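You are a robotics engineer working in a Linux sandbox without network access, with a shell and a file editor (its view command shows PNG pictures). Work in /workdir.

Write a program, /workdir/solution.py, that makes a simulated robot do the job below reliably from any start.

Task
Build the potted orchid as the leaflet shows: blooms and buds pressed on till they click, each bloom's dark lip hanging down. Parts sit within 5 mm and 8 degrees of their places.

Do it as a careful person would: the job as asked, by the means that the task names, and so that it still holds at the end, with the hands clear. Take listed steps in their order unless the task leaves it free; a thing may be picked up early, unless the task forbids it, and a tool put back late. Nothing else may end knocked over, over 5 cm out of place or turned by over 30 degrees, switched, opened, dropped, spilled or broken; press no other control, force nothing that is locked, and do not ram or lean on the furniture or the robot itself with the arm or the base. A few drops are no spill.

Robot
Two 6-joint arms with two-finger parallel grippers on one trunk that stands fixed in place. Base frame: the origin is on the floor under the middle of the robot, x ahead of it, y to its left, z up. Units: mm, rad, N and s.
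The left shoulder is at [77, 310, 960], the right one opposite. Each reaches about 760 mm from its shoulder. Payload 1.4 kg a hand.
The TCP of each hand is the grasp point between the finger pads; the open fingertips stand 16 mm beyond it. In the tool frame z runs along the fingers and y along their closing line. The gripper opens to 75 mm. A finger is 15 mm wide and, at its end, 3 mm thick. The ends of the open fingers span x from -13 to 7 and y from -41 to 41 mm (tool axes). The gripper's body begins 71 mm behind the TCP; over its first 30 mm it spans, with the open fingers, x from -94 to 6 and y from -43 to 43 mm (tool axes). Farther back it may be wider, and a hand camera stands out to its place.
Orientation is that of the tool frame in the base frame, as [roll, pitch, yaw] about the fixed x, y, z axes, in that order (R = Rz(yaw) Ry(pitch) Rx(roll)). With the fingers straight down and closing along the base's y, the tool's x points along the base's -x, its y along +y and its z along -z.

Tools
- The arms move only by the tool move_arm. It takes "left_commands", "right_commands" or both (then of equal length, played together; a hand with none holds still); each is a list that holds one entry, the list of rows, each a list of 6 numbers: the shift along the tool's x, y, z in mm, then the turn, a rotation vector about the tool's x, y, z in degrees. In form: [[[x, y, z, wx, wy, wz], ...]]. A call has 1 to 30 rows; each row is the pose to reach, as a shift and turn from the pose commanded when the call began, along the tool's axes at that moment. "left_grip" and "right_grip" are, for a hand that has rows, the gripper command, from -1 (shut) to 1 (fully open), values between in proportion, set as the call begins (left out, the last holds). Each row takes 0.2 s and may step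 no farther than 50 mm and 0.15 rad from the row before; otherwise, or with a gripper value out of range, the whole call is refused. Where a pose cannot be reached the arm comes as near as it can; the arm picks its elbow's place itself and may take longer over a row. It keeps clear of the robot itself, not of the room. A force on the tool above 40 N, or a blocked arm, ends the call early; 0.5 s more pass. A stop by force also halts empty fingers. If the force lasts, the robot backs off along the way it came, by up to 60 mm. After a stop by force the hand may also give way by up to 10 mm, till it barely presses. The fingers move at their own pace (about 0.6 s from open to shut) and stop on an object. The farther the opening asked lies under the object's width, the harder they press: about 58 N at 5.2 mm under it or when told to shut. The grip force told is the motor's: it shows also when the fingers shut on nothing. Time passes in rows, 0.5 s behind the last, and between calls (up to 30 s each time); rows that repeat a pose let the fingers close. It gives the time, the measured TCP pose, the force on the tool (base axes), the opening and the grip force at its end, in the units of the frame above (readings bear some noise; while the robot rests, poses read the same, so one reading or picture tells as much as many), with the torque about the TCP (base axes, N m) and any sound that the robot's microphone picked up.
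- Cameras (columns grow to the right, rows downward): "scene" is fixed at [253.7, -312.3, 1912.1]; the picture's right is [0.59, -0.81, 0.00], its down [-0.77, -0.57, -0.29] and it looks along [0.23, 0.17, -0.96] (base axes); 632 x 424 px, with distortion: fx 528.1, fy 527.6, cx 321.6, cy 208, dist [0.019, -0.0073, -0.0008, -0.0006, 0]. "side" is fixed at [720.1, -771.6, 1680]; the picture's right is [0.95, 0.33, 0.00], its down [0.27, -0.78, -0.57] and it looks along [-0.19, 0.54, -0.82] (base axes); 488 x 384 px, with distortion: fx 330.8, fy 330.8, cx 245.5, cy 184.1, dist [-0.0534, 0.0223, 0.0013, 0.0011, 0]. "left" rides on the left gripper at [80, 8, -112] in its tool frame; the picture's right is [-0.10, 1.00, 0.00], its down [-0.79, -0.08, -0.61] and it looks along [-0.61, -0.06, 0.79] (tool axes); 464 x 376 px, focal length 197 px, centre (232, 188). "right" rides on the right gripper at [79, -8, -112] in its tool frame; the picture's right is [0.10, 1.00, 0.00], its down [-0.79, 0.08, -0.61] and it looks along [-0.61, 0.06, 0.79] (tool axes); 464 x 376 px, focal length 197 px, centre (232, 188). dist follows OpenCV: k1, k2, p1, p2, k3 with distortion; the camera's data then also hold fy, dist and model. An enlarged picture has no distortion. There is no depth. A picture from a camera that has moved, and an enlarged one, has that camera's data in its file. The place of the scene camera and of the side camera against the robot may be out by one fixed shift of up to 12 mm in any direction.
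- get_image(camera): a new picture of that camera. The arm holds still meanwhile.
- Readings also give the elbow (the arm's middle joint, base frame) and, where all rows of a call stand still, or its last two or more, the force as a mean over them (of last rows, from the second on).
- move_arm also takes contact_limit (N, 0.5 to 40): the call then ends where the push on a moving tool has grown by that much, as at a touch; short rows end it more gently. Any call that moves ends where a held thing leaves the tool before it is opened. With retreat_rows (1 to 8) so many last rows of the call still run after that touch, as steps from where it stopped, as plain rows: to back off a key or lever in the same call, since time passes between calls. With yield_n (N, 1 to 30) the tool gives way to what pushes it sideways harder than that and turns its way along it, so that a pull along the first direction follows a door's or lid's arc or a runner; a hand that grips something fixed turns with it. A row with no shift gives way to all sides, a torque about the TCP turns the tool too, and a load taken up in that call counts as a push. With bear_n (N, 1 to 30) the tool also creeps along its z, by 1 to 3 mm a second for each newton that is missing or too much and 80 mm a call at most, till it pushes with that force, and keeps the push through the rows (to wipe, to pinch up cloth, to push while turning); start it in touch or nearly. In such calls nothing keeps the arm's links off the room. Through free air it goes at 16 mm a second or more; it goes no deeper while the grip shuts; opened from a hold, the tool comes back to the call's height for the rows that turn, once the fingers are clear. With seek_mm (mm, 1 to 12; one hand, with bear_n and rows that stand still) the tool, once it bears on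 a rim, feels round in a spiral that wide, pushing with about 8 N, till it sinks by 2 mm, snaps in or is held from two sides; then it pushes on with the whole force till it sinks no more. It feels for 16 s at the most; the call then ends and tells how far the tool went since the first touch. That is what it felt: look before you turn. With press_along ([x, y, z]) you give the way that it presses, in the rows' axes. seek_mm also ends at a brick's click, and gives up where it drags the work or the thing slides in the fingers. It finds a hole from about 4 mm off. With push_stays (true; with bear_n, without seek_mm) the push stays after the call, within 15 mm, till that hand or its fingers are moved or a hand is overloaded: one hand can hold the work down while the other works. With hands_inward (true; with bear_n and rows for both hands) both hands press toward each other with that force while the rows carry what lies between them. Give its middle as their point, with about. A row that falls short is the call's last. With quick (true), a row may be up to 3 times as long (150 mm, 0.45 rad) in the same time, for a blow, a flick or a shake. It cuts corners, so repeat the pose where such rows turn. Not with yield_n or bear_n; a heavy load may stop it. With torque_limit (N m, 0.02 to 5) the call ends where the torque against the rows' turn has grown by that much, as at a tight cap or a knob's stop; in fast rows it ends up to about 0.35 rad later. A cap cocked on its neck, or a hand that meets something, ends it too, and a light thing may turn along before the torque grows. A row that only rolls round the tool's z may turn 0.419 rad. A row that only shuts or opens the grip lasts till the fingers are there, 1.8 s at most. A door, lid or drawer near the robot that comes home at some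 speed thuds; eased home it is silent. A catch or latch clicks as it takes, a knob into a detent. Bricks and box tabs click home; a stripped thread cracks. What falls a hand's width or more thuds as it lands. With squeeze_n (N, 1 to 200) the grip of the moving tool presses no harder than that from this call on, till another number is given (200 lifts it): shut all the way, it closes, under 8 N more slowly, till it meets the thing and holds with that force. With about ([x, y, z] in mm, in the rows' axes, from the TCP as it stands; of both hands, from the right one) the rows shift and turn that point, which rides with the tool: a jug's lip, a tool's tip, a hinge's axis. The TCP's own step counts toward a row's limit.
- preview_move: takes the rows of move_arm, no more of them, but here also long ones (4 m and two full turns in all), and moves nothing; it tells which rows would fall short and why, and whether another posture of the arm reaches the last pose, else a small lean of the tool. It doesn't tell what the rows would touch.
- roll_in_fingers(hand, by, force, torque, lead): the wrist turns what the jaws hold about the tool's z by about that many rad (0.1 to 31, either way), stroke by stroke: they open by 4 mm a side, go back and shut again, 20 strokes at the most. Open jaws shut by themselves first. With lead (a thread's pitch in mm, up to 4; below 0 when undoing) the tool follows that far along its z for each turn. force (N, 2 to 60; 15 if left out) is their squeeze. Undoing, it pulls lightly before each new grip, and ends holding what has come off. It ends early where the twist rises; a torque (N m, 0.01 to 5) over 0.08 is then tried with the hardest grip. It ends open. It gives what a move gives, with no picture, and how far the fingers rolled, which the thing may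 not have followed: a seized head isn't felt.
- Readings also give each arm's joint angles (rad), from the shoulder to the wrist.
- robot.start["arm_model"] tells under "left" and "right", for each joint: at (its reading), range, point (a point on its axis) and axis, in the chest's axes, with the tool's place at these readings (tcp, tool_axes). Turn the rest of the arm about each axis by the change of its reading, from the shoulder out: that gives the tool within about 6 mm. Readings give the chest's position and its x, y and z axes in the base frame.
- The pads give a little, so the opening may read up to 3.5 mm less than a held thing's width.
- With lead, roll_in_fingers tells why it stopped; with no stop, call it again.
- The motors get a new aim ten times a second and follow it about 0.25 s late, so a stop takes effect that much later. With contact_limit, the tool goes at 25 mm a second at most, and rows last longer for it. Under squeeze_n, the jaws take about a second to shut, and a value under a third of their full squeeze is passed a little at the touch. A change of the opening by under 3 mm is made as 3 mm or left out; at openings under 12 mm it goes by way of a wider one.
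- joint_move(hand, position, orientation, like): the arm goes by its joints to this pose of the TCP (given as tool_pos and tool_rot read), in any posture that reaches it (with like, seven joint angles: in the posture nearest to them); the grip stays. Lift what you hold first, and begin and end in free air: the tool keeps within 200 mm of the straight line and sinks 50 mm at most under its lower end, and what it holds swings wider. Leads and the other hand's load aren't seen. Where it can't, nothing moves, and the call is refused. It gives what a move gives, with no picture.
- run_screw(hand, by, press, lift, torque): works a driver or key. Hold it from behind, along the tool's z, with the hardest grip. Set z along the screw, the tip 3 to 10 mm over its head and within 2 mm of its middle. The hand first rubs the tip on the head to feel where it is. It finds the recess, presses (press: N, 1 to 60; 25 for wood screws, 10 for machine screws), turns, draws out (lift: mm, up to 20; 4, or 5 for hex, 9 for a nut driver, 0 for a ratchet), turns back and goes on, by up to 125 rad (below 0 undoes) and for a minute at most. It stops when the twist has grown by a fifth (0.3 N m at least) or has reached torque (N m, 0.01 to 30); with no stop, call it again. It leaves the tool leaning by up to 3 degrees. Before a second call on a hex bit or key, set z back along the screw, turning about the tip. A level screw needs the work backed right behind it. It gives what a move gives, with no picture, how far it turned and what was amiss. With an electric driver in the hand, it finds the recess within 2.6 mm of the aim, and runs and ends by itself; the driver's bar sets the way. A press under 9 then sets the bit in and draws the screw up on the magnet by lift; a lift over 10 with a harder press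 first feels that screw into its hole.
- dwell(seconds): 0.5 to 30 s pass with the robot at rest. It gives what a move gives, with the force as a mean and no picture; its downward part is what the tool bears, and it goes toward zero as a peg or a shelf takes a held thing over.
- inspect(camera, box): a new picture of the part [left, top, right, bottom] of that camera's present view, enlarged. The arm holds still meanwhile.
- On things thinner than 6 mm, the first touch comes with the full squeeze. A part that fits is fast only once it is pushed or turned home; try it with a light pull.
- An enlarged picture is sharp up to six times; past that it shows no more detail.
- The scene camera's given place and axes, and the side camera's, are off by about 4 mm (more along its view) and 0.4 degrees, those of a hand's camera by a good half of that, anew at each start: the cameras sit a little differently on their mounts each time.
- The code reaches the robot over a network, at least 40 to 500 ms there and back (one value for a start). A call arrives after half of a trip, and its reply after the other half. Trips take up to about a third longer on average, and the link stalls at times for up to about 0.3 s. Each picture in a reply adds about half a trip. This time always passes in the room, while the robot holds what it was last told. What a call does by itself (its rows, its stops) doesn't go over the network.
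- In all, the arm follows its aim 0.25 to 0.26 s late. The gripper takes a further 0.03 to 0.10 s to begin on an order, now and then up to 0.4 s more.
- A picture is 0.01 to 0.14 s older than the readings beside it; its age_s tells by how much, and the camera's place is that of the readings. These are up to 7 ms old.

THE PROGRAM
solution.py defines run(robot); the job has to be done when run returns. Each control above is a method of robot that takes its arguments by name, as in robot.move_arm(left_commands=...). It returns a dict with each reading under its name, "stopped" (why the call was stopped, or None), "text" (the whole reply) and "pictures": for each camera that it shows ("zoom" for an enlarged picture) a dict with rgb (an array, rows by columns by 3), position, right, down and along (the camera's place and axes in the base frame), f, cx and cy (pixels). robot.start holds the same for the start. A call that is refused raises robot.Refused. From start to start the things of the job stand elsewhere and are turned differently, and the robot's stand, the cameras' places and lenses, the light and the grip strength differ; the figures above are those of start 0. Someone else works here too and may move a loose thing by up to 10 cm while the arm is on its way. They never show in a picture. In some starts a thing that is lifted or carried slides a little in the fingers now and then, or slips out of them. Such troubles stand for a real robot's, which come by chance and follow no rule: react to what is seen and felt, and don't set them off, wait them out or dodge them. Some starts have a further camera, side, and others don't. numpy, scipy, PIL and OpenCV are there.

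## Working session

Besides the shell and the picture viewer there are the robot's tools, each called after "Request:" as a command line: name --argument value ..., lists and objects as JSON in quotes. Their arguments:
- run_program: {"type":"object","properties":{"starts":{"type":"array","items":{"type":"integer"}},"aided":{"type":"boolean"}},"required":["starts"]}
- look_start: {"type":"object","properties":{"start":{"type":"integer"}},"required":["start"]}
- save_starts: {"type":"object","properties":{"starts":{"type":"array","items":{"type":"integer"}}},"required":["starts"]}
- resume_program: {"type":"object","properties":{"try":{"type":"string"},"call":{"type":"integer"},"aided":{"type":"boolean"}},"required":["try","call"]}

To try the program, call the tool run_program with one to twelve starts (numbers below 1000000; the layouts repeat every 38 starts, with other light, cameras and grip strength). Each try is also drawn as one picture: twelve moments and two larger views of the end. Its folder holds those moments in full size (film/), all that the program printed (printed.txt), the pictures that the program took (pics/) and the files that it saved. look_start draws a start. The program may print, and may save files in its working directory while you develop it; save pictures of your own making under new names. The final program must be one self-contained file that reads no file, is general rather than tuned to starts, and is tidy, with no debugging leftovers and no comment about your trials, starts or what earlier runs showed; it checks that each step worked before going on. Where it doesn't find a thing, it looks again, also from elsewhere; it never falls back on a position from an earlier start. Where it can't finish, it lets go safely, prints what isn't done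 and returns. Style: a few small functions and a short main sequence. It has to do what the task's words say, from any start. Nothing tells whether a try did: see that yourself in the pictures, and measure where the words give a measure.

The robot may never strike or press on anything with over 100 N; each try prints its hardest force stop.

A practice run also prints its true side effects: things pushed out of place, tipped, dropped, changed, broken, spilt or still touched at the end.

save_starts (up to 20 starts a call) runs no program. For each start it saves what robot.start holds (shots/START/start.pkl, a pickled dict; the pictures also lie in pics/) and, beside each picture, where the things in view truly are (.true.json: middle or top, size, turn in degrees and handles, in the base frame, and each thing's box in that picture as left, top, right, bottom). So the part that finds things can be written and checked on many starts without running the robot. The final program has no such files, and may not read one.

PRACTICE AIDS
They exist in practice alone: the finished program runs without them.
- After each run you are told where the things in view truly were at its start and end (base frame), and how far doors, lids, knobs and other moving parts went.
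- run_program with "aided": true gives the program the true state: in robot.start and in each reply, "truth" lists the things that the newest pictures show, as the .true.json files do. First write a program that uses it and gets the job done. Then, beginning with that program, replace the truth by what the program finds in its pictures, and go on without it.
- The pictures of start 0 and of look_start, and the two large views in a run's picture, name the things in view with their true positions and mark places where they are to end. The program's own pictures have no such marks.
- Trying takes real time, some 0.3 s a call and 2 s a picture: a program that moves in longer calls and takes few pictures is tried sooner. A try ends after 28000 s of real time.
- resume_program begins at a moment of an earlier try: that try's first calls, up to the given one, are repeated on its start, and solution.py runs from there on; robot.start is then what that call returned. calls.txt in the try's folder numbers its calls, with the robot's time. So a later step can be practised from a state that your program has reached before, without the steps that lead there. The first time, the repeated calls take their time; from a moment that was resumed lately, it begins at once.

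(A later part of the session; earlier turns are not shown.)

```bash
cd /workdir; cat dev/src/a_geom.py dev/src/b_models.py
```

```text
import contextlib
import copy
import functools

import cv2
import numpy as np
from scipy.interpolate import PchipInterpolator
from scipy.linalg import block_diag
from scipy.optimize import least_squares
from scipy.spatial import ConvexHull, cKDTree
from scipy.spatial.transform import Rotation

X, Y, Z = np.eye(3)
SIDES = ("left", "right")


# ---------------------------------------------------------------- geometry

def unit(v):
    v = np.asarray(v, float)
    return v / (np.linalg.norm(v, axis=-1, keepdims=True) + 1e-12)


def pose(R=None, p=(0, 0, 0)):
    T = np.eye(4)
    T[:3, 3] = p
    if R is not None:
        T[:3, :3] = R
    return T


def shift(x=0.0, y=0.0, z=0.0):
    return pose(p=(x, y, z))


def turn(axis, degrees):
    return pose(Rotation.from_rotvec(unit(axis) * np.radians(degrees)).as_matrix())


def frame(z, x, p=(0, 0, 0)):
    """The pose at p whose z axis is z and whose x axis is nearest to x."""
    z = unit(z)
    x = unit(np.asarray(x, float) - z * (z @ x))
    return pose(np.c_[x, np.cross(z, x), z], p)


def inv(T):
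    return np.linalg.inv(T)


def apply(T, points):
    return np.asarray(points, float) @ np.swapaxes(T[..., :3, :3], -1, -2) + (T[:3, 3] if T.ndim == 2 else T[:, None, :3, 3])


def twist(T):
    """Shift (mm) and rotation vector (rad) of a pose."""
    return np.r_[T[:3, 3], Rotation.from_matrix(T[:3, :3]).as_rotvec()]


def untwist(v):
    return pose(Rotation.from_rotvec(v[3:]).as_matrix(), v[:3])


def adjoint(T):
    """The matrix that turns a small twist in the frame T into the same motion in the frame that T is given in."""
    A = np.kron(np.eye(2), T[:3, :3])
    A[:3, 3:] = np.cross(np.eye(3), T[:3, 3]) @ T[:3, :3]
    return A


def gap(A, B):
    """Distance (mm) and angle (degrees) between two poses."""
    d = twist(inv(A) @ B)
    return np.linalg.norm(d[:3]), np.degrees(np.linalg.norm(d[3:]))


def angle(a, b):
    return np.degrees(np.arccos(np.clip(unit(a) @ unit(b), -1, 1)))


def wrap(a):
    return (a + np.pi) % (2 * np.pi) - np.pi


class Kinematics:
    """One arm: a turntable, three parallel joints and a wrist whose last two axes meet."""

    JOINTS = [0, 1, 3, 4, 5, 6]

    def __init__(self, start, side):
        model, chest = start["arm_model"][side], np.array(start["chest position"])
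        self.at = np.array(model["at"])[self.JOINTS]
        self.range = np.array(model["range"])[self.JOINTS]
        self.points = np.array(model["point"])[self.JOINTS] + chest
        self.axes = unit(np.array(model["axis"])[self.JOINTS])
        tool_axes = Rotation.from_matrix(np.array(model["tool_axes"]).T).as_matrix()
        self.tool = pose(tool_axes, np.array(model["tcp"]) + chest)
        p, a = self.points, self.axes
        wrist = p[4] + a[4] * ((p[5] - p[4]) @ a[4])
        self.wrist_in_tool = apply(inv(self.tool), wrist)
        ahead = np.cross(a[1], Z)
        plane = [complex((v - p[0]) @ ahead, v[2]) for v in (p[1], p[2], p[3], wrist)]
        self.shoulder, self.links = plane[0], np.diff(plane)
        self.base, self.offset = np.eye(4), np.zeros(6)
        self.offset = self.at - self._angles(self.tool[None])[0][0]

    def chain(self, q):
        """For joint angles (n, 6): the tool poses, and each joint's point and axis."""
        q = np.atleast_2d(q)
        T = np.tile(self.base, (len(q), 1, 1))
        points, axes = [], []
        for i in range(6):
            points.append(T[:, :3, :3] @ self.points[i] + T[:, :3, 3])
            axes.append(T[:, :3, :3] @ self.axes[i])
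            step = np.tile(np.eye(4), (len(q), 1, 1))
            step[:, :3, :3] = Rotation.from_rotvec(np.outer(q[:, i] - self.at[i], self.axes[i])).as_matrix()
            step[:, :3, 3] = self.points[i] - step[:, :3, :3] @ self.points[i]
            T = T @ step
        return T @ self.tool, np.stack(points, 1), np.stack(axes, 1)

    def forward(self, q):
        return self.chain(q)[0][0]

    def _angles(self, T):
        w = T[:, :3, :3] @ self.wrist_in_tool + T[:, :3, 3]
        flat = (w[:, 0] - self.points[0, 0]) + 1j * (w[:, 1] - self.points[0, 1])
        heading = np.angle(flat)
        ahead = np.c_[np.cos(heading), np.sin(heading), 0 * heading]
        left = np.cross(Z, ahead)
        z = T[:, :3, 2]
        pitch = np.arctan2(z[:, 2], np.sum(z * ahead, 1))
        lean = np.arcsin(np.clip(np.sum(z * left, 1), -1, 1))
        up = Z * np.cos(pitch)[:, None] - ahead * np.sin(pitch)[:, None]
        roll = np.arctan2(np.sum(T[:, :3, 1] * up, 1), -np.sum(T[:, :3, 0] * up, 1))
        l1, l2, l3 = np.abs(self.links)
        d = np.abs(flat) + 1j * w[:, 2] - l3 * np.exp(1j * pitch) - self.shoulder
        cosine = (np.abs(d) ** 2 - l1 ** 2 - l2 ** 2) / (2 * l1 * l2)
        bend = np.arccos(np.clip(cosine, -1, 1))
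        upper = np.angle(d) + np.arctan2(l2 * np.sin(bend), l1 + l2 * np.cos(bend))
        a, hand = self.axes, self.tool[:3, 2]
        q = np.c_[heading * np.sign(a[0, 2]), -upper, bend, wrap(upper - bend - pitch),
                  lean * np.sign(np.cross(a[4], hand) @ a[3]), roll * np.sign(a[5] @ hand)]
        return q + self.offset, np.where(np.abs(cosine) < 1, bend - 0.15, -0.15 - (np.abs(cosine) - 1))

    def inverse(self, T):
        """For tool poses (n, 4, 4): joint angles, and the margin (rad) to the nearest joint stop or to full stretch."""
        q, stretch = self._angles(inv(self.base) @ np.asarray(T).reshape(-1, 4, 4))
        return q, np.minimum(np.minimum(q - self.range[:, 0], self.range[:, 1] - q).min(1), stretch / 3)


# ---------------------------------------------------------------- the things

TABLE, TABLE_SIZE = 740.0, (680, 1180)

COLOURS = {
    "leaf": lambda r, g, b: (g - np.maximum(r, b)) / (g + 0.05) * 5 - 0.3,
    "stem": lambda r, g, b: np.minimum((g - b) * 6 - 0.3 * (g + 0.05), (g - r) * 5 + 0.7 * (g + 0.05)) / (g + 0.05),
    "soil": lambda r, g, b: np.minimum((g - b) * 4 - 0.4, (g - 0.92 * r) * 16),
    "slot": lambda r, g, b: 1 - (g - b) * 3.5,
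    "petal": lambda r, g, b: (np.minimum(r, 1.5 * b) - g - np.maximum(g - b, 0) * 3) / (r + 0.1) * 4 - 0.25,
    "hub": lambda r, g, b: (np.minimum(r, 1.1 * b) - g) / (g + 0.05) * 9 - 0.3,
    "lip": lambda r, g, b: np.minimum(r - 2.6 * g, 3 * (r - 1.3 * b)) / (r + 0.08) * 2.5,
    "lobe": lambda r, g, b: np.minimum(g - 1.9 * b, 3 * (r - g)) / (g + 0.08) * 2.5,
    "column": lambda r, g, b: np.minimum(g - 0.68 * r, b - 0.45 * r) / (r + 0.08) * 5,
    "bud": lambda r, g, b: np.minimum((g - b) * 5 - 0.6 * (g + 0.05), (g - r) * 7 + 0.9 * (g + 0.05)) / (g + 0.05),
    "wood": lambda r, g, b: np.minimum(r - g, g - b) / (r + 0.1) * 16 - 0.4,
    "finger": lambda r, g, b: 2.2 - (r + g + b) * 1.2,
}


class Model:
    """A rigid thing as convex pieces, each of one colour; those of other colours than COLOURS aren't looked for."""

    def __init__(self, pieces, covers=None):
        self.vertices = np.concatenate([np.asarray(v, float) for v, _ in pieces])
        ends = np.cumsum([len(v) for v, _ in pieces])
        self.pieces = [(np.arange(e - len(v), e), colour) for e, (v, colour) in zip(ends, pieces)]
        self.colours = list(dict.fromkeys(colour for _, colour in pieces if colour in COLOURS))
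        self.covers = covers or {}
        self.middle = (self.vertices.min(0) + self.vertices.max(0)) / 2
        self.radius = np.linalg.norm(self.vertices - self.middle, axis=1).max()
        self.skins, self.spacing = {}, 12 if self.radius > 200 else 1.5 if self.radius < 30 else 2.5

    def skin(self, spacing):
        """Points on the surface, about that far apart."""
        if spacing not in self.skins:
            points = []
            for piece, _ in self.pieces:
                corners = self.vertices[piece][ConvexHull(self.vertices[piece], qhull_options="QJ").simplices]
                n = int(np.linalg.norm(corners - np.roll(corners, 1, 1), axis=2).max() / spacing * 1.5) + 1
                shares = np.array([(i, j, n - i - j) for i in range(n + 1) for j in range(n + 1 - i)]) / n
                points.append((shares @ corners).reshape(-1, 3))
            points = np.concatenate(points)
            self.skins[spacing] = points[np.unique(np.round(points / spacing) @ [1, 1e3, 1e6], return_index=True)[1]]
        return self.skins[spacing]


def box(xs, ys, zs):
    return np.array([(x, y, z) for x in xs for y in ys for z in zs], float)


def ring(centre, axis, radius, n=10):
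    T = frame(axis, np.array([0.31, 0.57, 0.76]), centre)
    a = np.arange(n) * 2 * np.pi / n
    return apply(T, np.c_[np.cos(a), np.sin(a), 0 * a] * radius)


def rod(a, b, radius, n=12):
    a, b = np.asarray(a, float), np.asarray(b, float)
    return np.r_[ring(a, b - a, radius, n), ring(b, b - a, radius, n)]


def lathe(heights, radii):
    return np.concatenate([ring((0, 0, z), Z, r, 16) for z, r in zip(heights, radii)])


def slab(length, width, height):
    return Model([(box([-width / 2, width / 2], [-length / 2, length / 2], [0, height]), "wood")])


def pot_walls():
    return [(apply(turn(Z, a), box([46.5, 50.5], [-50.5, 50.5], [0, 79])), "rim") for a in range(0, 360, 90)]


def pot_model():
    """Origin under the middle; the spikes' slots lie along y."""
    slots = [(0, 34, 8.78, 4.28), (0, 14, 4.79, 6.76), (28, 0, 4.28, 8.78)]
    pieces = [(box([s * x - a, s * x + a], [s * y - b, s * y + b], [SOIL]), "slot") for x, y, a, b in slots for s in (1, -1)]
    return Model([(box([-46, 46], [-46, 46], [SOIL]), "soil")] + pieces + pot_walls(), {"soil": ["slot", "rim"]})


def blade(x0, length, heights, widths):
    """Points along a leaf's midrib, the normals there, and the half widths."""
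    s = np.array([0, .07, .15, .25, .35, .45, .55, .65, .74, .82, .89, .94, .98, 1])
    rib = np.c_[x0 + length * s, 0 * s, np.polyval(heights, s)]
    return rib, np.cross(unit(np.gradient(rib, s, axis=0)), Y), PchipInterpolator([0, .15, .35, .55, .74, .89, .98, 1], widths)(s)


def leaf_model(rib, normal, half):
    """Origin at the foot of the tang; z up the tang, x toward the blade's tip."""
    pieces = [(np.r_[box([-2.5, 2.5], [-7, 7], [2, 36.5]), box([-1.5, 1.5], [-6, 6], [0])], "leaf")]
    for side in (Y, -Y):
        edge = rib + np.outer(half, side)
        cuts = np.stack([rib + normal, rib - normal, edge + 0.8 * normal, edge], 1)
        pieces += [(np.r_[a, b], "leaf") for a, b in zip(cuts, cuts[1:])]
    return Model(pieces)


def stem_line(foot, length, heading):
    """A spike's stem, from the top of its tang to its tip."""
    a = np.polyval(heading, (np.arange(160) + 0.5) / 160)
    return np.cumsum(np.r_[[[0, foot, 0]], np.c_[np.sin(a), np.cos(a), 0 * a] * length / 160], 0)


def spike_model(stem, pegs):
    """Origin at the foot of the tang; y up the tang, z along the pegs."""
    pieces = [(np.r_[box([-5, 5], [3, stem[0, 1]], [-3, 3]), box([-3.9, 3.9], [0], [-1.9, 1.9])], "stem")]
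    rings = [ring(p, d, 3.05) for p, d in zip(stem[::8], np.gradient(stem, axis=0)[::8])]
    pieces += [(np.r_[a, b], "stem") for a, b in zip(rings, rings[1:])]
    for x, y, root in pegs:
        pieces.append((rod([x, y, -2.8], [x, y, COLLAR], 4.78), "stem"))
        pieces.append((lathe([COLLAR, PEG_TIP - 2, PEG_TIP], [1.95, 1.95, 1.3]) + [x, y, 0], "stem"))
        if root:
            pieces.append((rod(stem[root], [x, y, -0.5], 2.1), "stem"))
    return Model(pieces)


def petal(heading, r0, r1, width, egg, point, z0, z1, bow, cup, roll=0.0, aside=0.0):
    a = np.arange(20) * np.pi / 10
    u = np.r_[(1 - np.cos(a)) / 2, 0.5]
    v = np.r_[np.sin(a) * (1 - egg * np.cos(a) + point * np.cos(a) ** 2), 0]
    height = z0 + (z1 - z0) * u + 4 * bow * u * (1 - u) + cup * v * v + roll * v
    return apply(turn(Z, heading), np.c_[r0 + (r1 - r0) * u, aside + width * v, height])


def bloom_model():
    """Origin at the mouth of the socket; z toward the face, the lip toward -y."""
    pairs = [(petal(13.99, 1.9, 22.49, 12.22, 0.21, 0, 13.51, 15.83, -2.32, 2.67, 0.18, -0.05), "petal"),
             (petal(-48.18, 0.11, 21.95, 7.52, 0.08, -0.26, 9.98, 13.42, 1.56, -0.9, 0.08, 0.05), "petal"),
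             (petal(-41.79, 1.02, 6.99, 2.94, 0.13, 0.08, 14.03, 19.54, 0.18, -0.38, 0.34, 0.39), "lobe")]
    pieces = [(v * [side, 1, 1], colour) for v, colour in pairs for side in (1, -1)]
    pieces += [(petal(90, 0.82, 21.92, 7.45, 0.07, -0.26, 10.41, 14.0, 1.33, -0.81), "petal"),
               (petal(-90, 2.25, 13.91, 5.47, -0.05, -0.07, 14.81, 19.82, 1.49, -1.06), "lip"),
               (lathe([14.05, 14.6, 15.6, 16.7, 17.7, 18.3], [0.57, 1.56, 2.13, 2.13, 1.56, 0.57]) + 0.94 * Y, "column"),
               (lathe([0, 10], [5, 5]), "hub"), (lathe([11.5, 14.5], [21, 21]), None)]
    return Model(pieces, {"petal": ["lip", "lobe", "column"], "lip": ["lobe", "column"], "lobe": ["column"], "hub": ["petal"]})


def bud_model():
    """Origin at the mouth of the socket; z toward the tip."""
    heights = 10.3 + 16.7 * np.array([0, .08, .2, .35, .5, .65, .8, .92, 1])
    return Model([(lathe([0, 11.3], [5, 5]), "bud"), (lathe(heights, [5.19, 5, 7.32, 7.7, 7.55, 7, 5.11, 2.13, 0.1]), "bud")])


def leaflet_model():
    """An A3 board on a prop. Origin at the middle of its foot; it leans toward +x."""
    return Model([(np.r_[box([0, 200], [-210, 210], [0]), box([150], [-210, 210], [257])], None)])


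FINGER = np.array([  # z, x from, x to, inner face, thickness at the edge, thickness at the rib
    (16, -2.27, 4.33, -0.06, 0.01, 0.25), (14.5, -4.79, 6.62, -0.02, 1.63, 2.86), (0, -17.73, 6.36, 0.02, 3.3, 5.61),
    (-12, -28.42, 6.53, 0.76, 3.58, 6.93), (-28, -42.91, 6.66, 0.91, 8.04, 13.38), (-42, -62.45, 6.68, 1.81, 10.33, 18.33),
    (-52, -88.5, 6.87, 2.32, 10.16, 21.45), (-58, -94, 7, 2, 12, 29), (-71, -94, 7, 2, 12, 29)])
PALM = Model([(box([-94, 10], [-52, 52], [-110, -66]), None)])


def gripper_model(width):
    """The fingers at that opening and the body, in the tool frame."""
    pieces = [(PALM.vertices, None)]
    for side in (1, -1):
        cuts = [np.array([(b, y, z), (a, y, z), (a, y + edge, z), (max(a, b - 6), y + rib, z), (b, y + rib, z)])
                for z, a, b, y, edge, rib in FINGER]
        pieces += [((np.r_[a, b] + Y * width / 2) * [1, side, 1], "finger" if b[0, 2] > -45 else None) for a, b in zip(cuts, cuts[1:])]
    return Model(pieces)


SOIL, COLLAR, PEG_TIP = 75.0, 4.2, 13.0
STEMS = {"tall spike": stem_line(42.98, 277.25, [-1.851, 2.127, -2.308, 0.076]),
         "short spike": stem_line(42.51, 244.48, [1.804, -2.034, 2.244, -0.04])}
PEGS = {"tall spike": [(-38.56, 114.23, 45), (-17.52, 163.92, 62), (-71.62, 157.88, 81), (-68.49, 211.59, 98),
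                       (-114.44, 184.11, 115), (-138.1, 233.82, 133), (-177.3, 207.05, 0)],
        "short spike": [(42.12, 109.62, 50), (25.03, 160.72, 70), (77.72, 148.42, 90), (83.5, 201.95, 110),
                        (123.19, 165.83, 130), (160.46, 183.96, 0)]}
BLADES = {"long leaf": blade(-1.89, 116.35, [22.94, -101.31, 79.59, 36.9], [4.52, 11.04, 17.4, 19.87, 18.06, 12.53, 5.49, 1.36]),
          "short leaf": blade(-1.47, 76.44, [25.09, -105.57, 82.04, 35.29], [3.58, 10.09, 15.08, 16.95, 15.32, 10.43, 4.05, 0.2])}
MODELS = {
    "pot": pot_model(), "walls": Model(pot_walls()), "bloom": bloom_model(), "bud": bud_model(), "leaflet": leaflet_model(),
    **{name: leaf_model(*BLADES[name]) for name in BLADES},
    "rack": slab(249, 72, 17), "board": slab(259, 103, 8), "pad": slab(223, 138, 11),
    **{name: spike_model(STEMS[name], PEGS[name]) for name in STEMS}}
```

```bash
cd /workdir; cat dev/src/e_arm.py
```

```text
# ---------------------------------------------------------------- the arms

PLAY = np.array([7, 20, 20, 13, 13, 12]) / 1000  # how far friction leaves each joint behind its aim
LEVER = np.array([500, 500, 400, 250, 200, 100])  # mm of travel for each radian of a joint
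STIFFNESS = np.array([80, 80, 80, 10, 10, 10]) * 1000.0  # N mm for each radian that a joint is held off its aim
FULL_WIDTH = 75.0


def finger_balls():
    """Balls (x, y, z, radius) that hold the finger whose inner face is at y = 0."""
    balls = []
    for z, r in (13.5, 2), (10, 2.2), (6, 2.5), (2, 2.8), (-3, 3), (-9, 3.4), (-16, 4.5), (-25, 6.5), (-36, 9), (-50, 12), (-62, 14):
        low, high, inner = (np.interp(-z, -FINGER[:, 0], FINGER[:, i]) for i in (1, 2, 3))
        n = int((high - low - 2 * r) / (1.7 * r)) + 2
        balls += [(x, inner + r - 0.3, z, r + max(-z - 12, 0) / 15) for x in np.linspace(low + r, high - r, n)]
    return np.array(balls)


FINGER_BALLS = finger_balls()
BODY_BALLS = np.array([(x, y, -80, 11) for x in np.linspace(-85, -3, 7) for y in np.linspace(-35, 35, 6)]
                      + [(x, y, -96, 18) for x in np.linspace(-78, -10, 4) for y in (-30, 0, 30)]
                      + [(-44, 0, z, 38) for z in (-125, -150, -180)] + [(88, y, -122, 17) for y in (-8, 8)]
                      + [(x, 0, -126, 16) for x in (5, 32, 59)])


def hand_balls(widths):
    """For each opening, balls that hold the hand."""
    finger = FINGER_BALLS + np.multiply.outer(np.atleast_1d(widths), [[0, 0.5, 0, 0]])
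    return np.concatenate([finger, finger * [1, -1, 1, 1], np.broadcast_to(BODY_BALLS, (len(finger), *BODY_BALLS.shape))], 1)


def carry(T, balls):
    """Balls moved by poses (n, 4, 4)."""
    points = apply(T, balls[..., :3])
    return np.concatenate([points, np.broadcast_to(balls[..., 3:], (*points.shape[:2], 1))], -1)


def between(A, B, share):
    """The pose that part of the way from A to B, on a straight line."""
    return A @ untwist(twist(inv(A) @ B) * share)


def thing_balls(model, T, radius=2.0):
    points = apply(T, model.skin(5))
    return np.c_[points, np.full(len(points), radius)]


class Trouble(Exception):
    """A step that didn't go as planned."""


class Arm:
    """One arm with its camera. Its poses and joint angles are the true ones, as far as they are calibrated."""

    def __init__(self, robot, side):
        self.robot, self.side = robot, side
        self.kin, self.nominal = Kinematics(robot.start, side), Kinematics(robot.start, side)
        self.offsets, self.backlash = np.zeros(6), 0.0
        self.play, self.sag, self.way = PLAY.copy(), np.zeros(6), np.zeros(6)
        self.held, self.source, self.heard, self.adrift, self.setbacks = None, None, "", False, []
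        self.update(robot.start)
        self.goal, self.command = self.read, self.nominal.forward(self.read)
        self.mount = self.given_mount = inv(self.command) @ camera_of(robot.start["pictures"][side])

    def update(self, reply):
        self.angles = list(reply[self.side + "_joint angles"])
        T = self.nominal.forward(np.array(self.angles)[Kinematics.JOINTS])
        self.read = self.nominal.inverse(pose(T[:3, :3], reply[self.side + "_tool_pos"]))[0][0]
        self.width = reply[self.side + "_width"]
        self.heard += "".join(line for line in reply["text"].splitlines() if "heard" in line)

    @property
    def q(self):
        return self.read + self.offsets + self.backlash * self.way * np.eye(6)[0]

    @property
    def T(self):
        return self.kin.forward(self.q)

    @property
    def aim(self):
        return self.kin.forward(self.goal + self.offsets)

    @property
    def eye(self):
        return self.T @ self.mount

    @property
    def load(self):
        return self.held and thing_balls(self.held.model, self.held.local)

    def joints(self, T):
        qs, margin = self.kin.inverse(T)
        if margin.min() < 0.005:
            raise Trouble(f"a place is beyond the {self.side} arm's reach")
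        return qs if T.ndim == 3 else qs[0]

    def balls(self, qs, width=None, load=None):
        """Balls (n, k, 4) that hold the hand, the links and a load (balls in the tool frame)."""
        T, p, _ = self.kin.chain(qs)
        links = [p[:, a] + (p[:, a + 1] - p[:, a]) * s for a, shares in ((1, (0.6, 0.8)), (2, np.arange(6) / 6), (3, (0, 0.5, 1))) for s in shares]
        links = np.concatenate([np.stack(links, 1), np.full((len(T), len(links), 1), 45.0)], -1)
        hand = carry(T, hand_balls(self.width if width is None else width))
        return np.concatenate([hand, links] + ([] if load is None else [carry(T, load)]), 1)

    def send(self, poses, **options):
        """Command poses, in as many rows and calls as that takes."""
        rows = []
        for T in poses:
            last = rows[-1] if rows else self.command
            n = int(max(np.array(gap(last, T)) / (46, 8))) + 1
            rows += [between(last, T, (i + 1) / n) for i in range(n)]
        for chunk in np.array_split(np.array(rows), -(-len(rows) // 30)):
            steps = [(twist(inv(self.command) @ T) * np.repeat([1, 180 / np.pi], 3)).tolist() for T in chunk]
            reply = self.robot.move_arm(**{self.side + "_commands": [steps]}, **options)
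            self.update(reply)
            self.command = chunk[-1]
            if reply["stopped"] or "out of reach" in reply["text"]:
                self.reset()
                raise Trouble(f"the {self.side} arm fell short: {reply['stopped'] or 'out of reach'}")

    def reset(self):
        """After a move that fell short, make the measured pose the commanded one."""
        self.goal, self.command, self.way, self.adrift = self.read, self.nominal.forward(self.read), np.zeros(6), True
        position, orientation = self.command[:3, 3].tolist(), Rotation.from_matrix(self.command[:3, :3]).as_euler("xyz").tolist()
        with contextlib.suppress(self.robot.Refused):
            self.update(self.robot.joint_move(hand=self.side, position=position, orientation=orientation, like=self.angles))
            self.adrift = False

    def follow(self, path, learn=0.0, ahead=0.0):
        """Drive through joint angles, aiming past each by what friction holds back and by ahead; learn from where the arm ends."""
        if self.adrift:
            self.reset()
        aims = []
        for q, more in zip(path - self.offsets, np.broadcast_to(ahead, path.shape)):
            way = np.where(np.abs(q - self.goal) > 2e-4, np.sign(q - self.goal), self.way)
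            if not aims and (way != self.way).any():
                aims.append(self.goal + self.sag + self.play * way)
            self.way, self.goal = way, q
            aims.append(q + more + self.sag + self.play * way - self.backlash * way * np.eye(6)[0])
        self.send(self.nominal.chain(aims + aims[-1:])[0])
        miss = np.clip(path[-1] - self.q, -0.02, 0.02)
        self.sag = np.clip(self.sag + learn * miss, -0.04, 0.04)
        self.play = np.clip(self.play + min(learn, 0.15) * miss * self.way, 0.3 * PLAY, 2 * PLAY)

    def line(self, A, B, step):
        """Joint angles that lead straight from one pose to another."""
        n = int(max(np.array(gap(A, B)) / (step, step / 2))) + 1
        return self.joints(np.array([between(A, B, (i + 1) / n) for i in range(n)]))

    def straight(self, T, step=4.0, learn=0.0):
        self.follow(self.line(self.aim, T, step), learn)

    def enter(self, T, way):
        """Go straight to a pose, and press on if the tool falls short along the way there."""
        self.straight(T, 3.5)
        for _ in range(2):
            short = (T[:3, 3] - self.T[:3, 3]) @ way
            if short > 1.3:
                self.straight(shift(*way * min(short, 4)) @ self.aim)

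    def back_off(self, mm):
        self.straight(self.aim @ shift(z=-mm), 7.0)

    def approach(self, T, back, tolerance, point, tries=4):
        """Come to a pose from a short way back, again and again until a point of the tool is that near across the way."""
        start, way = shift(*back) @ T, unit(back)
        path = self.line(start, T, 3.0)
        short = path[-1] - self.joints(start)
        path = path - np.outer(np.linspace(1, 0, len(path)), np.sign(short) * np.maximum(0.008 - np.abs(short), 0))
        for attempt in range(tries):
            self.follow(np.r_[self.line(self.aim, self.kin.forward(path[0]), 8.0), path], 0.7 if attempt < 2 else 0.4)
            miss = apply(self.T, point) - apply(T, point)
            if np.linalg.norm(miss - way * (miss @ way) * 0.7) < tolerance:
                return

    def relax(self):
        """Stop pressing, and stay where the tool is."""
        self.goal, self.way = self.read, np.zeros(6)
        self.follow(self.q[None])

    def wiggle(self, T, way, radius, force=0.0):
        """Go to a pose while the wrist circles, which frees a held part that catches on the edge of its hole.

        A force is built up meanwhile, with which the part's origin presses on along that way; the circles grow with it.
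        """
        i, (_, points, axes) = np.arange(1, 19), self.kin.chain(self.q)
        slopes = np.cross(axes[0], self.held.T[:3, 3] - points[0])
        levers = np.maximum(np.linalg.norm(np.cross(slopes[3:5], way), axis=1), 110)
        pushed = force * np.minimum(i / 8, 1)
        circle = (radius + 0.6 * pushed) * np.minimum(np.minimum(i, i[-1] - i) / 2.5, 1) * np.exp(2j * np.pi * i / 9)
        path = np.linspace(self.goal + self.offsets, self.joints(T), len(i) + 1)[1:]
        path[:, 3:5] += np.c_[circle.real, circle.imag] / levers
        self.follow(path, ahead=np.outer(pushed, slopes @ way / STIFFNESS))
        if force:
            self.relax()

    def grip(self, width, force=200):
        """Open or shut the fingers, pressing no harder than that."""
        options = {self.side + "_grip": float(np.clip(2 * width / FULL_WIDTH - 1, -1, 1)), "squeeze_n": force}
        self.send([self.command], **options)
        for _ in range(6):
            before = self.width
            if width and abs(before - width) < 1.5:
                return
            self.send([self.command])
            if abs(self.width - before) < 0.3:
                return

    def take(self, thing):
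        self.held, self.source = thing, thing.T
        thing.attach(self)

    def let_go(self, opening, parent=None):
        self.held.attach(parent)
        self.held = None
        self.grip(opening)
```

```bash
cd /workdir; cat dev/src/f_space.py dev/src/g_cell.py
```

```text
# ---------------------------------------------------------------- keeping clear

ROBOT_BOXES = [((-300, -440, 0), (205, 440, 880)), ((-90, -50, 0), (20, 50, 1800)), ((-300, 500, 0), (215, 1000, 920)),
               ((0, 240, 0), (120, 360, 1010)), ((0, -360, 0), (120, -240, 1010))]
ROOM = 14.0  # mm kept free around an arm that travels


def box_distance(points, low, high):
    out = np.maximum(np.asarray(low) - points, points - np.asarray(high))
    return np.linalg.norm(np.maximum(out, 0), axis=-1) + np.minimum(out.max(-1), 0)


def gap_to(tree, balls, enough):
    """The gap between each ball and some points, counted up to a limit."""
    gaps = np.full(balls.shape[:-1], float(enough))
    for group in balls[..., 3] < 10, balls[..., 3] >= 10:
        part = balls[group]
        gaps[group] = tree.query(part[:, :3], distance_upper_bound=part[:, 3].max(initial=0) + enough)[0] - part[:, 3]
    return np.minimum(gaps, enough)


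class Space:
    """The table, the robot's stand, some things and perhaps the balls of another arm, as obstacles."""

    def __init__(self, table, things, balls=None, margin=0.0):
        self.table, self.margin = table, margin
        self.stand, self.flat = [(np.eye(4), *corners) for corners in ROBOT_BOXES], [(np.eye(4), (*table[0], 0), (*table[1], TABLE))]
        self.flat += [(inv(t.T), t.model.vertices.min(0), t.model.vertices.max(0)) for t in things if t.kind in FIXTURES]
        self.trees = [(cKDTree(np.concatenate([np.zeros((1, 3))] + [t.skin for t in things if t.kind not in FIXTURES + ("leaflet",)])), 0)]
        self.trees += [(cKDTree(t.skin), 15) for t in things if t.kind == "leaflet"]
        if balls is not None:
            self.trees += [(cKDTree(balls[balls[:, 3] > 30, :3]), 50), (cKDTree(balls[:, :3]), 30)]

    def clearance(self, balls, enough=25.0, furniture=True):
        """For sets of balls (n, k, 4), the least gap of each to the obstacles, counted up to a limit."""
        balls = balls + [0, 0, 0, self.margin]
        gaps = np.min([gap_to(tree, balls, enough + thick) - thick for tree, thick in self.trees], 0)
        low, back = balls[..., 2] - balls[..., 3] < TABLE + 20 + enough, balls[..., 0] - balls[..., 3] < 215 + enough
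        for boxes, near, spare in ((self.flat, low, 0), (self.stand, back, self.margin + 8)) if furniture else ():
            for T, *corners in boxes:
                gaps[near] = np.minimum(gaps[near], box_distance(apply(T, balls[near, :3]), *corners) - balls[near, 3] + spare)
        return gaps.min(1)

    def room(self, arm, poses, width, load=None, enough=ROOM):
        """For tool poses: the clearance of the arm, or a number far below zero where it can't reach."""
        qs, margin = arm.kin.inverse(poses)
        gaps = np.full(len(qs), -99.0)
        reached = np.flatnonzero(margin > 0.045)
        for part in np.array_split(reached, len(reached) // 400 + 1) if len(reached) else ():
            gaps[part] = self.clearance(arm.balls(qs[part], np.broadcast_to(width, len(qs))[part], load), enough)
        return gaps


def travel(a, b):
    return np.linalg.norm((a - b) * LEVER, axis=-1)


def waypoints(arm, ends, n=500):
    """Joint angles to try on the way: behind and above its ends at first, then farther and farther afield."""
    rng = np.random.default_rng(0)
    near = [shift(z=up) @ T @ shift(z=-back) for up, back in ((0, 50), (50, 0), (70, 70), (0, 120), (150, 0)) for T in arm.kin.chain(ends)[0]]
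    qs, margin = arm.kin.inverse(np.array(near))
    mixed = ends[0] + rng.uniform(-0.3, 1.3, (n, 6)).clip(0, 1) * (ends[1] - ends[0])
    spread = np.linspace(0.2, 0.7, n)[:, None]
    far = (mixed + spread * (rng.normal(size=(n, 6)) - np.eye(6)[1])).clip(*(arm.kin.range + [0.08, -0.08]).T)
    return np.r_[qs[margin > 0.06], far]


def way_out(arm, space, q):
    """Joint angles that lead in a straight line from q to where the arm has room, without coming nearer to anything."""
    T, options = arm.kin.forward(q), []
    for i, way in enumerate(unit([-T[:3, 2], Z, Z - T[:3, 2], *(side * T[:3, a] for a in (0, 1) for side in (1, -1))])):
        poses = np.array([shift(*way * mm) @ T for mm in range(0, 100, 6)])
        room = space.room(arm, poses, arm.width, arm.load)
        room[np.maximum.accumulate(np.maximum.accumulate(room) - room) > 1.5] = -FAR
        options.append((room.max() - room.argmax() / 8 - i / 3, poses[:room.argmax() + 1]))
        if room.max() >= ROOM and not i:
            break
    return arm.kin.inverse(max(options, key=lambda option: option[0])[1])[0]


def find_route(arm, space, start, goal, overhang):
    """Joint angles between which the arm can travel in straight joint moves, or None. A tree of ways grows from either end.

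    What the hand carries keeps over the table, but for that overhang.
    """
    ends, load = np.array([start, goal]), arm.load
    at_ends = space.clearance(arm.balls(ends, load=load))

    def inland(qs):
        return inside(space.table, arm.kin.chain(qs)[0][:, :3, 3]) if arm.held else np.zeros(len(qs))

    shore = min(*inland(ends), 80) - overhang

    def advance(a, b):
        """b if the way there is free, else a place short of the obstacle."""
        qs = np.linspace(a, b, int(travel(a, b) / np.clip(at_ends.min() + space.margin, 5, 12)) + 2)
        need = np.minimum(ROOM, (at_ends - 1.5 + 0.15 * travel(qs[:, None], ends)).min(1))
        for i in range(0, len(qs), 16):
            part = np.s_[i:i + 16]
            blocked = (space.clearance(arm.balls(qs[part], load=load), ROOM) < need[part]) | (inland(qs[part]) < shore)
            if blocked.any():
                return qs[max(i + blocked.argmax() - 4, 0)]
        return b

    def extend(tree, target):
        way = min(tree, key=lambda way: travel(way[-1], target))
        tree.append(way + [advance(way[-1], target)])
        return tree[-1]

    def shorten(route):
        k = next(k for k in range(len(route) - 1, 0, -1) if k == 1 or advance(route[0], route[k]) is route[k])
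        return [route[0]] + (shorten(route[k:]) if k < len(route) - 1 else [route[k]])

    if advance(start, goal) is goal:
        return ends
    trees = [[start]], [[goal]]
    for i, target in enumerate(waypoints(arm, ends) if at_ends.min() + space.margin > -8 else ()):
        one = extend(trees[i % 2], target)
        two = extend(trees[1 - i % 2], one[-1])
        if two[-1] is one[-1]:
            route = (one + two[-2::-1])[::1 - 2 * (i % 2)]
            for _ in range(2):
                route = shorten([q for a, b in zip(route, route[1:]) for q in np.linspace(a, b, 3, endpoint=False)] + route[-1:])[::-1]
            return np.array(route)
    return None


def paced(route, step=42.0):
    """Joint angles along a route that start and end gently and slow down at its corners."""
    rows = []
    for a, b in zip(route, route[1:]):
        t = np.linspace(0, 1, int(travel(a, b) / step) + 3)[1:]
        rows.append(a + np.outer(0.3 * t + 0.7 * t * t * (3 - 2 * t), b - a))
    return np.concatenate(rows)


# ---------------------------------------------------------------- the robot among the things

PARKS = np.array([(-0.6, -0.9, 2.3, 1.1, 1.57, 0), (0.25, -0.9, 2.3, 1.1, 1.57, 0)])
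DOWNWARD = np.array([turn(Z, yaw) @ turn(Y, -tilt) @ turn(Y, 180) @ turn(Z, roll)
                     for yaw in range(-120, 121, 15) for tilt in range(4, 110, 12) for roll in range(-90, 91, 30)])


class Cell:
    """Both arms, the cameras and what is known about the things."""

    def __init__(self, robot):
        self.robot, self.arms = robot, [Arm(robot, side) for side in SIDES]
        self.lenses = {name: robot.start["pictures"][name] for name in ("scene", *SIDES)}
        self.whites = {name: grey_of(picture["rgb"]) for name, picture in self.lenses.items()}
        self.scene, self.table, self.things = camera_of(self.lenses["scene"]), None, []
        self.seated, self.done, self.stopovers = {}, set(), 0

    def all(self, kind):
        return [thing for thing in self.things if thing.kind == kind]

    def one(self, kind):
        if not self.all(kind):
            raise Trouble(f"the {kind} isn't in sight")
        return self.all(kind)[0]

    @property
    def pot(self):
        return self.one("pot")

    @property
    def plant(self):
        return [self.pot, *self.seated.values()]

    def forget(self, thing):
        """Give up a thing that isn't where it was, with all that sits on it."""
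        for part in [t for t in self.things if t.parent is thing]:
            self.forget(part)
        self.things.remove(thing)
        self.seated = {seat: part for seat, part in self.seated.items() if part is not thing}
        self.done &= set(self.seated)

    def other(self, arm):
        return self.arms[arm is self.arms[0]]

    def space(self, without=(), more=(), balls=None, margin=0.0):
        """The obstacles that no hand holds."""
        left_out = [arm.held for arm in self.arms] + list(without)
        return Space(self.table, [t for t in self.things if t not in left_out] + list(more), balls, margin)

    def around(self, arm, margin=0.0):
        """The obstacles for an arm, among them the other arm."""
        other = self.other(arm)
        return self.space(balls=other.balls(other.q, load=other.load)[0], margin=margin)

    def go(self, arm, q, margin=0.0, yields=True):
        """Travel to joint angles, around whatever is in the way; the other arm makes room if it may."""
        other = self.other(arm)
        if yields and Space(self.table, [], other.balls(other.q)[0]).clearance(arm.balls(q, load=arm.load), 60, False)[0] < 60:
            self.park(other)
        for overhang in 15, 300:
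            space = self.around(arm, margin)
            out, back = way_out(arm, space, arm.q), way_out(arm, space, q)[::-1]
            route = find_route(arm, space, out[-1], back[0], overhang)
            if route is not None:
                return arm.follow(np.r_[out[1:], paced(route), back[1:]], 0.2)
            if yields:
                self.park(other)
        raise Trouble(f"the {arm.side} arm has no free way")

    def park(self, arm, which=0):
        if travel(arm.q, PARKS[which]) > 80:
            self.go(arm, PARKS[which], yields=False)

    def photo(self, arm, point, radius):
        """An enlarged view of a point's surroundings, from an arm's camera or else from the scene camera."""
        name = arm.side if arm else "scene"
        lens, c = self.lenses[name], apply(inv(arm.eye if arm else self.scene), point)
        size = np.array(lens["rgb"].shape[1::-1])
        half = size / 2 * np.clip(2 * radius * lens["f"] / max(c[2], 1) / size[1], 1 / 6, 1)
        centre = np.clip(c[:2] / max(c[2], 1) * lens["f"] + [lens["cx"], lens["cy"]], half, size - half)
        picture = self.robot.inspect(camera=name, box=np.round(np.r_[centre - half, centre + half]).astype(int).tolist())["pictures"]["zoom"]
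        if arm:
            arm.read = arm.nominal.inverse(camera_of(picture) @ inv(arm.given_mount))[0][0]
        view = View(picture, self.whites[name], arm.eye if arm else self.scene)
        view.doubt = view.doubt * (1 if arm else 2)
        for each in self.arms:
            view.cover_balls(each.balls(each.q)[0] + [0, 0, 0, 0.7 if each is arm else 3])
        if arm:
            view.hide(PALM, arm.T)
        return view

    def masked(self, view, thing):
        """A view with what other things hide of a thing left out."""
        view = view.copy()
        if thing.kind == "pot":
            view.cover(apply(thing.T, MODELS["walls"].skin(2)), 2)
        for other in self.things:
            near = np.linalg.norm(np.cross(other.middle - thing.middle, unit(thing.middle - view.camera[:3, 3])))
            if other is not thing and other.kind not in ("leaflet", "pad", "board") and near < thing.model.radius + other.model.radius + 10:
                view.cover(other.skin, other.model.spacing)
        return view

    def estimates(self, things, views, poses=None):
        """First guesses of the poses of things; how far off each may be depends on what holds it."""
        found = []
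        for thing, T in zip(things, poses or [thing.T for thing in things]):
            base, middle = found[0] if found and thing.parent is things[0] else None, thing.model.middle
            if base:
                prior = leeway(thing.local, (0.8, 0.8, 3), (3, 3, 6))
            elif thing.kind == "pot":
                prior = leeway(T, 3, (0.5, 0.5, 2), SOIL * Z)
            elif isinstance(thing.parent, Arm):
                prior = leeway(thing.local, (3, 2, 3), (3, 6, 3), apply(inv(thing.local), 9 * Z))
            elif thing.kind in STEMS and thing.parent:
                prior = leeway(T, 2.5, (1, 1, 4), STEMS[thing.kind][0])
            else:
                prior = leeway(T, 6, 7, middle)
            found.append(Estimate(thing.model, T, prior, [self.masked(view, thing) for view in views], base))
        return found

    def survey(self):
        """Look over the table with the scene camera, and add what isn't known yet."""
        height, width = self.lenses["scene"]["rgb"].shape[:2]
        boxes = [[round(k) for k in (i * width / 3, j * height / 3, (i + 1) * width / 3, (j + 1) * height / 3)] for j in range(3) for i in range(3)]
        view = View(mosaic([self.robot.inspect(camera="scene", box=b)["pictures"]["zoom"] for b in boxes]), self.whites["scene"], self.scene)
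        for arm in self.arms:
            view.cover_balls(arm.balls(arm.q)[0] + [0, 0, 0, 8])
        if self.table is None:
            self.table, self.things = find_table(view), [find_leaflet(view)]
        find_things(view, self.things, self.table)
        for pot in self.all("pot"):
            if pot.T[0, 0] < 0:
                pot.T = pot.T @ turn(Z, 180)

    def viewpoints(self, arm, point, ahead, space, room=ROOM):
        """Joint angles from which an arm has a point at that place in its tool frame, and the lines of sight."""
        poses = shift(*point) @ DOWNWARD @ shift(*-np.asarray(ahead, float))
        qs, margin = arm.kin.inverse(poses)
        poses, qs = poses[margin > 0.1], qs[margin > 0.1]
        free = space.room(arm, poses, arm.width, arm.load, room) >= room
        return qs[free], unit(point - (poses[free] @ arm.mount)[:, :3, 3])


def solve_calibration(cell, sightings, fingers, seen):
    """The arms' errors and the pot's pose that best explain the pictures of the pot and of the fingers."""
    own_spread = np.r_[np.full(6, 0.04), 0.002, np.full(3, 1.6), np.full(3, 0.005), np.full(3, 2.0), np.full(3, 0.002)]
    spread = np.r_[own_spread, own_spread, 10, 10, 4, 0.003, 0.003, 0.03, 1, 1, 0.3, 0.001, 0.001, 0.005]

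    def adopt(p):
        for arm, own in zip(cell.arms, p[:38].reshape(2, 19)):
            arm.offsets, arm.backlash, arm.mount = own[:6], own[6], arm.given_mount @ untwist(own[7:13])
            foot = arm.kin.points[0]
            arm.kin.base = untwist(p[38:44]) @ shift(*foot) @ untwist(own[13:]) @ shift(*-foot)
        cell.pot.T = seen @ untwist(p[44:])

    def misses(p):
        adopt(p * spread)
        terms = [p]
        for arm in cell.arms:
            qs = [read + arm.offsets + arm.backlash * way * np.eye(6)[0] for read, way, _, _ in sightings[arm.side]]
            for T, (_, _, M, root) in zip(arm.kin.chain(qs)[0] if qs else (), sightings[arm.side]):
                terms.append(root @ twist(inv(T @ arm.mount @ M) @ cell.pot.T))
            terms += [root @ twist(inv(arm.mount @ M)) for M, root in fingers[arm.side]]
        return np.concatenate(terms)

    adopt(least_squares(misses, np.zeros(len(spread)), loss="soft_l1", f_scale=3, max_nfev=12).x * spread)


def in_camera(estimate):
    """An estimate's pose in its one camera's frame, and the root of its information matrix."""
    return inv(estimate.views[0].camera) @ estimate.T, np.linalg.cholesky(inv(estimate.covariance)).T


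def sight_pot(cell, arm, doubt):
    view, pot = cell.photo(arm, apply(cell.pot.T, SOIL * Z), 65 + doubt), cell.pot
    view.doubt = np.array([0.5, 0.5, 0.5, 0.0015, 0.0015, 0.0015])
    view = cell.masked(view, pot)
    T = slide(view, pot.model, pot.T, doubt, np.arange(-3, 4) * doubt / 30)
    found, = fit([Estimate(pot.model, T, leeway(T, 25, 6, SOIL * Z), [view])], (20, 14, 10, 6, 4, 3, 3))
    return [(arm.read, arm.way, *in_camera(found))] if found.share > 0.6 else []


def sight_fingers(cell, arm):
    """Pictures of an arm's own fingertips against a bare part of the table."""
    spots = box(cell.table[0, 0] + np.arange(100, 500, 40), np.linspace(cell.table[0, 1] + 70, cell.table[1, 1] - 70, 26), [TABLE])
    taken = cKDTree(np.concatenate([t.model.skin(12) @ t.T[:3, :3].T + t.T[:3, 3] for t in cell.things])[:, :2]).query(spots[:, :2])[0]
    spot = spots[np.argmax(np.minimum(taken, 120) - 0.1 * np.linalg.norm(spots - arm.kin.points[0], axis=1))]
    qs, _ = cell.viewpoints(arm, spot, -arm.mount[:3, 3] * 1.2, cell.around(arm), 40)
    cell.go(arm, qs[travel(qs, arm.q).argmin()])
    found = []
    for width in (60, 25):
        arm.grip(width)
        view = cell.photo(arm, apply(arm.T, -5 * Z), 0.45 * width + 15)
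        view.rgb, view.doubt = view.rgb / np.percentile(view.rgb, 90, axis=(0, 1)).astype(np.float32), view.doubt / 4
        view.depth[:] = FAR
        estimate, = fit([Estimate(gripper_model(arm.width), arm.T, leeway(arm.T, 4, 1), [view])], (24, 16, 10, 6, 4, 3))
        found += [in_camera(estimate)] if estimate.share > 0.6 else []
    return found


def calibrate(cell):
    """Find how far the arms and cameras are off their readings, by looking at the pot from many postures."""
    sightings, fingers, seen = {side: [] for side in SIDES}, {side: [] for side in SIDES}, cell.pot.T
    for arm in cell.arms:
        visited = [PARKS[0]]
        for i in range(14):
            known = len(sightings[arm.side])
            margin, ahead = (45, 240) if known < 3 else (15, (110, 200)[i % 2])
            qs, sights = cell.viewpoints(arm, apply(cell.pot.T, SOIL * Z), (15, 0, ahead), cell.around(arm, margin))
            qs = qs[sights[:, 2] < -0.55]
            if known < 8 and len(qs):
                novelty = np.linalg.norm((qs[:, None] - visited) * [3, 1.5, 1.5, 1.5, 1.5, 0.7], axis=2).min(1)
                visited.append(qs[novelty.argmax() if known else np.abs(qs[:, 3:] - [0, 1.57, 0]).sum(1).argmin()])
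                with contextlib.suppress(Trouble):
                    cell.go(arm, visited[-1], margin)
                    sightings[arm.side] += sight_pot(cell, arm, 70 if known < 2 else 40 if known < 4 else 12)
                    solve_calibration(cell, sightings, fingers, seen)
        if len(sightings[arm.side]) < 6:
            raise Trouble(f"the {arm.side} camera doesn't find the pot")
        fingers[arm.side] = sight_fingers(cell, arm)
        solve_calibration(cell, sightings, fingers, seen)
        cell.park(arm)
    error = (cell.pot.T - seen)[:2, 3]
    cell.scene, cell.table = shift(*error) @ cell.scene, cell.table + error
    for thing in cell.things:
        if thing is not cell.pot:
            thing.T = shift(*error) @ thing.T
```

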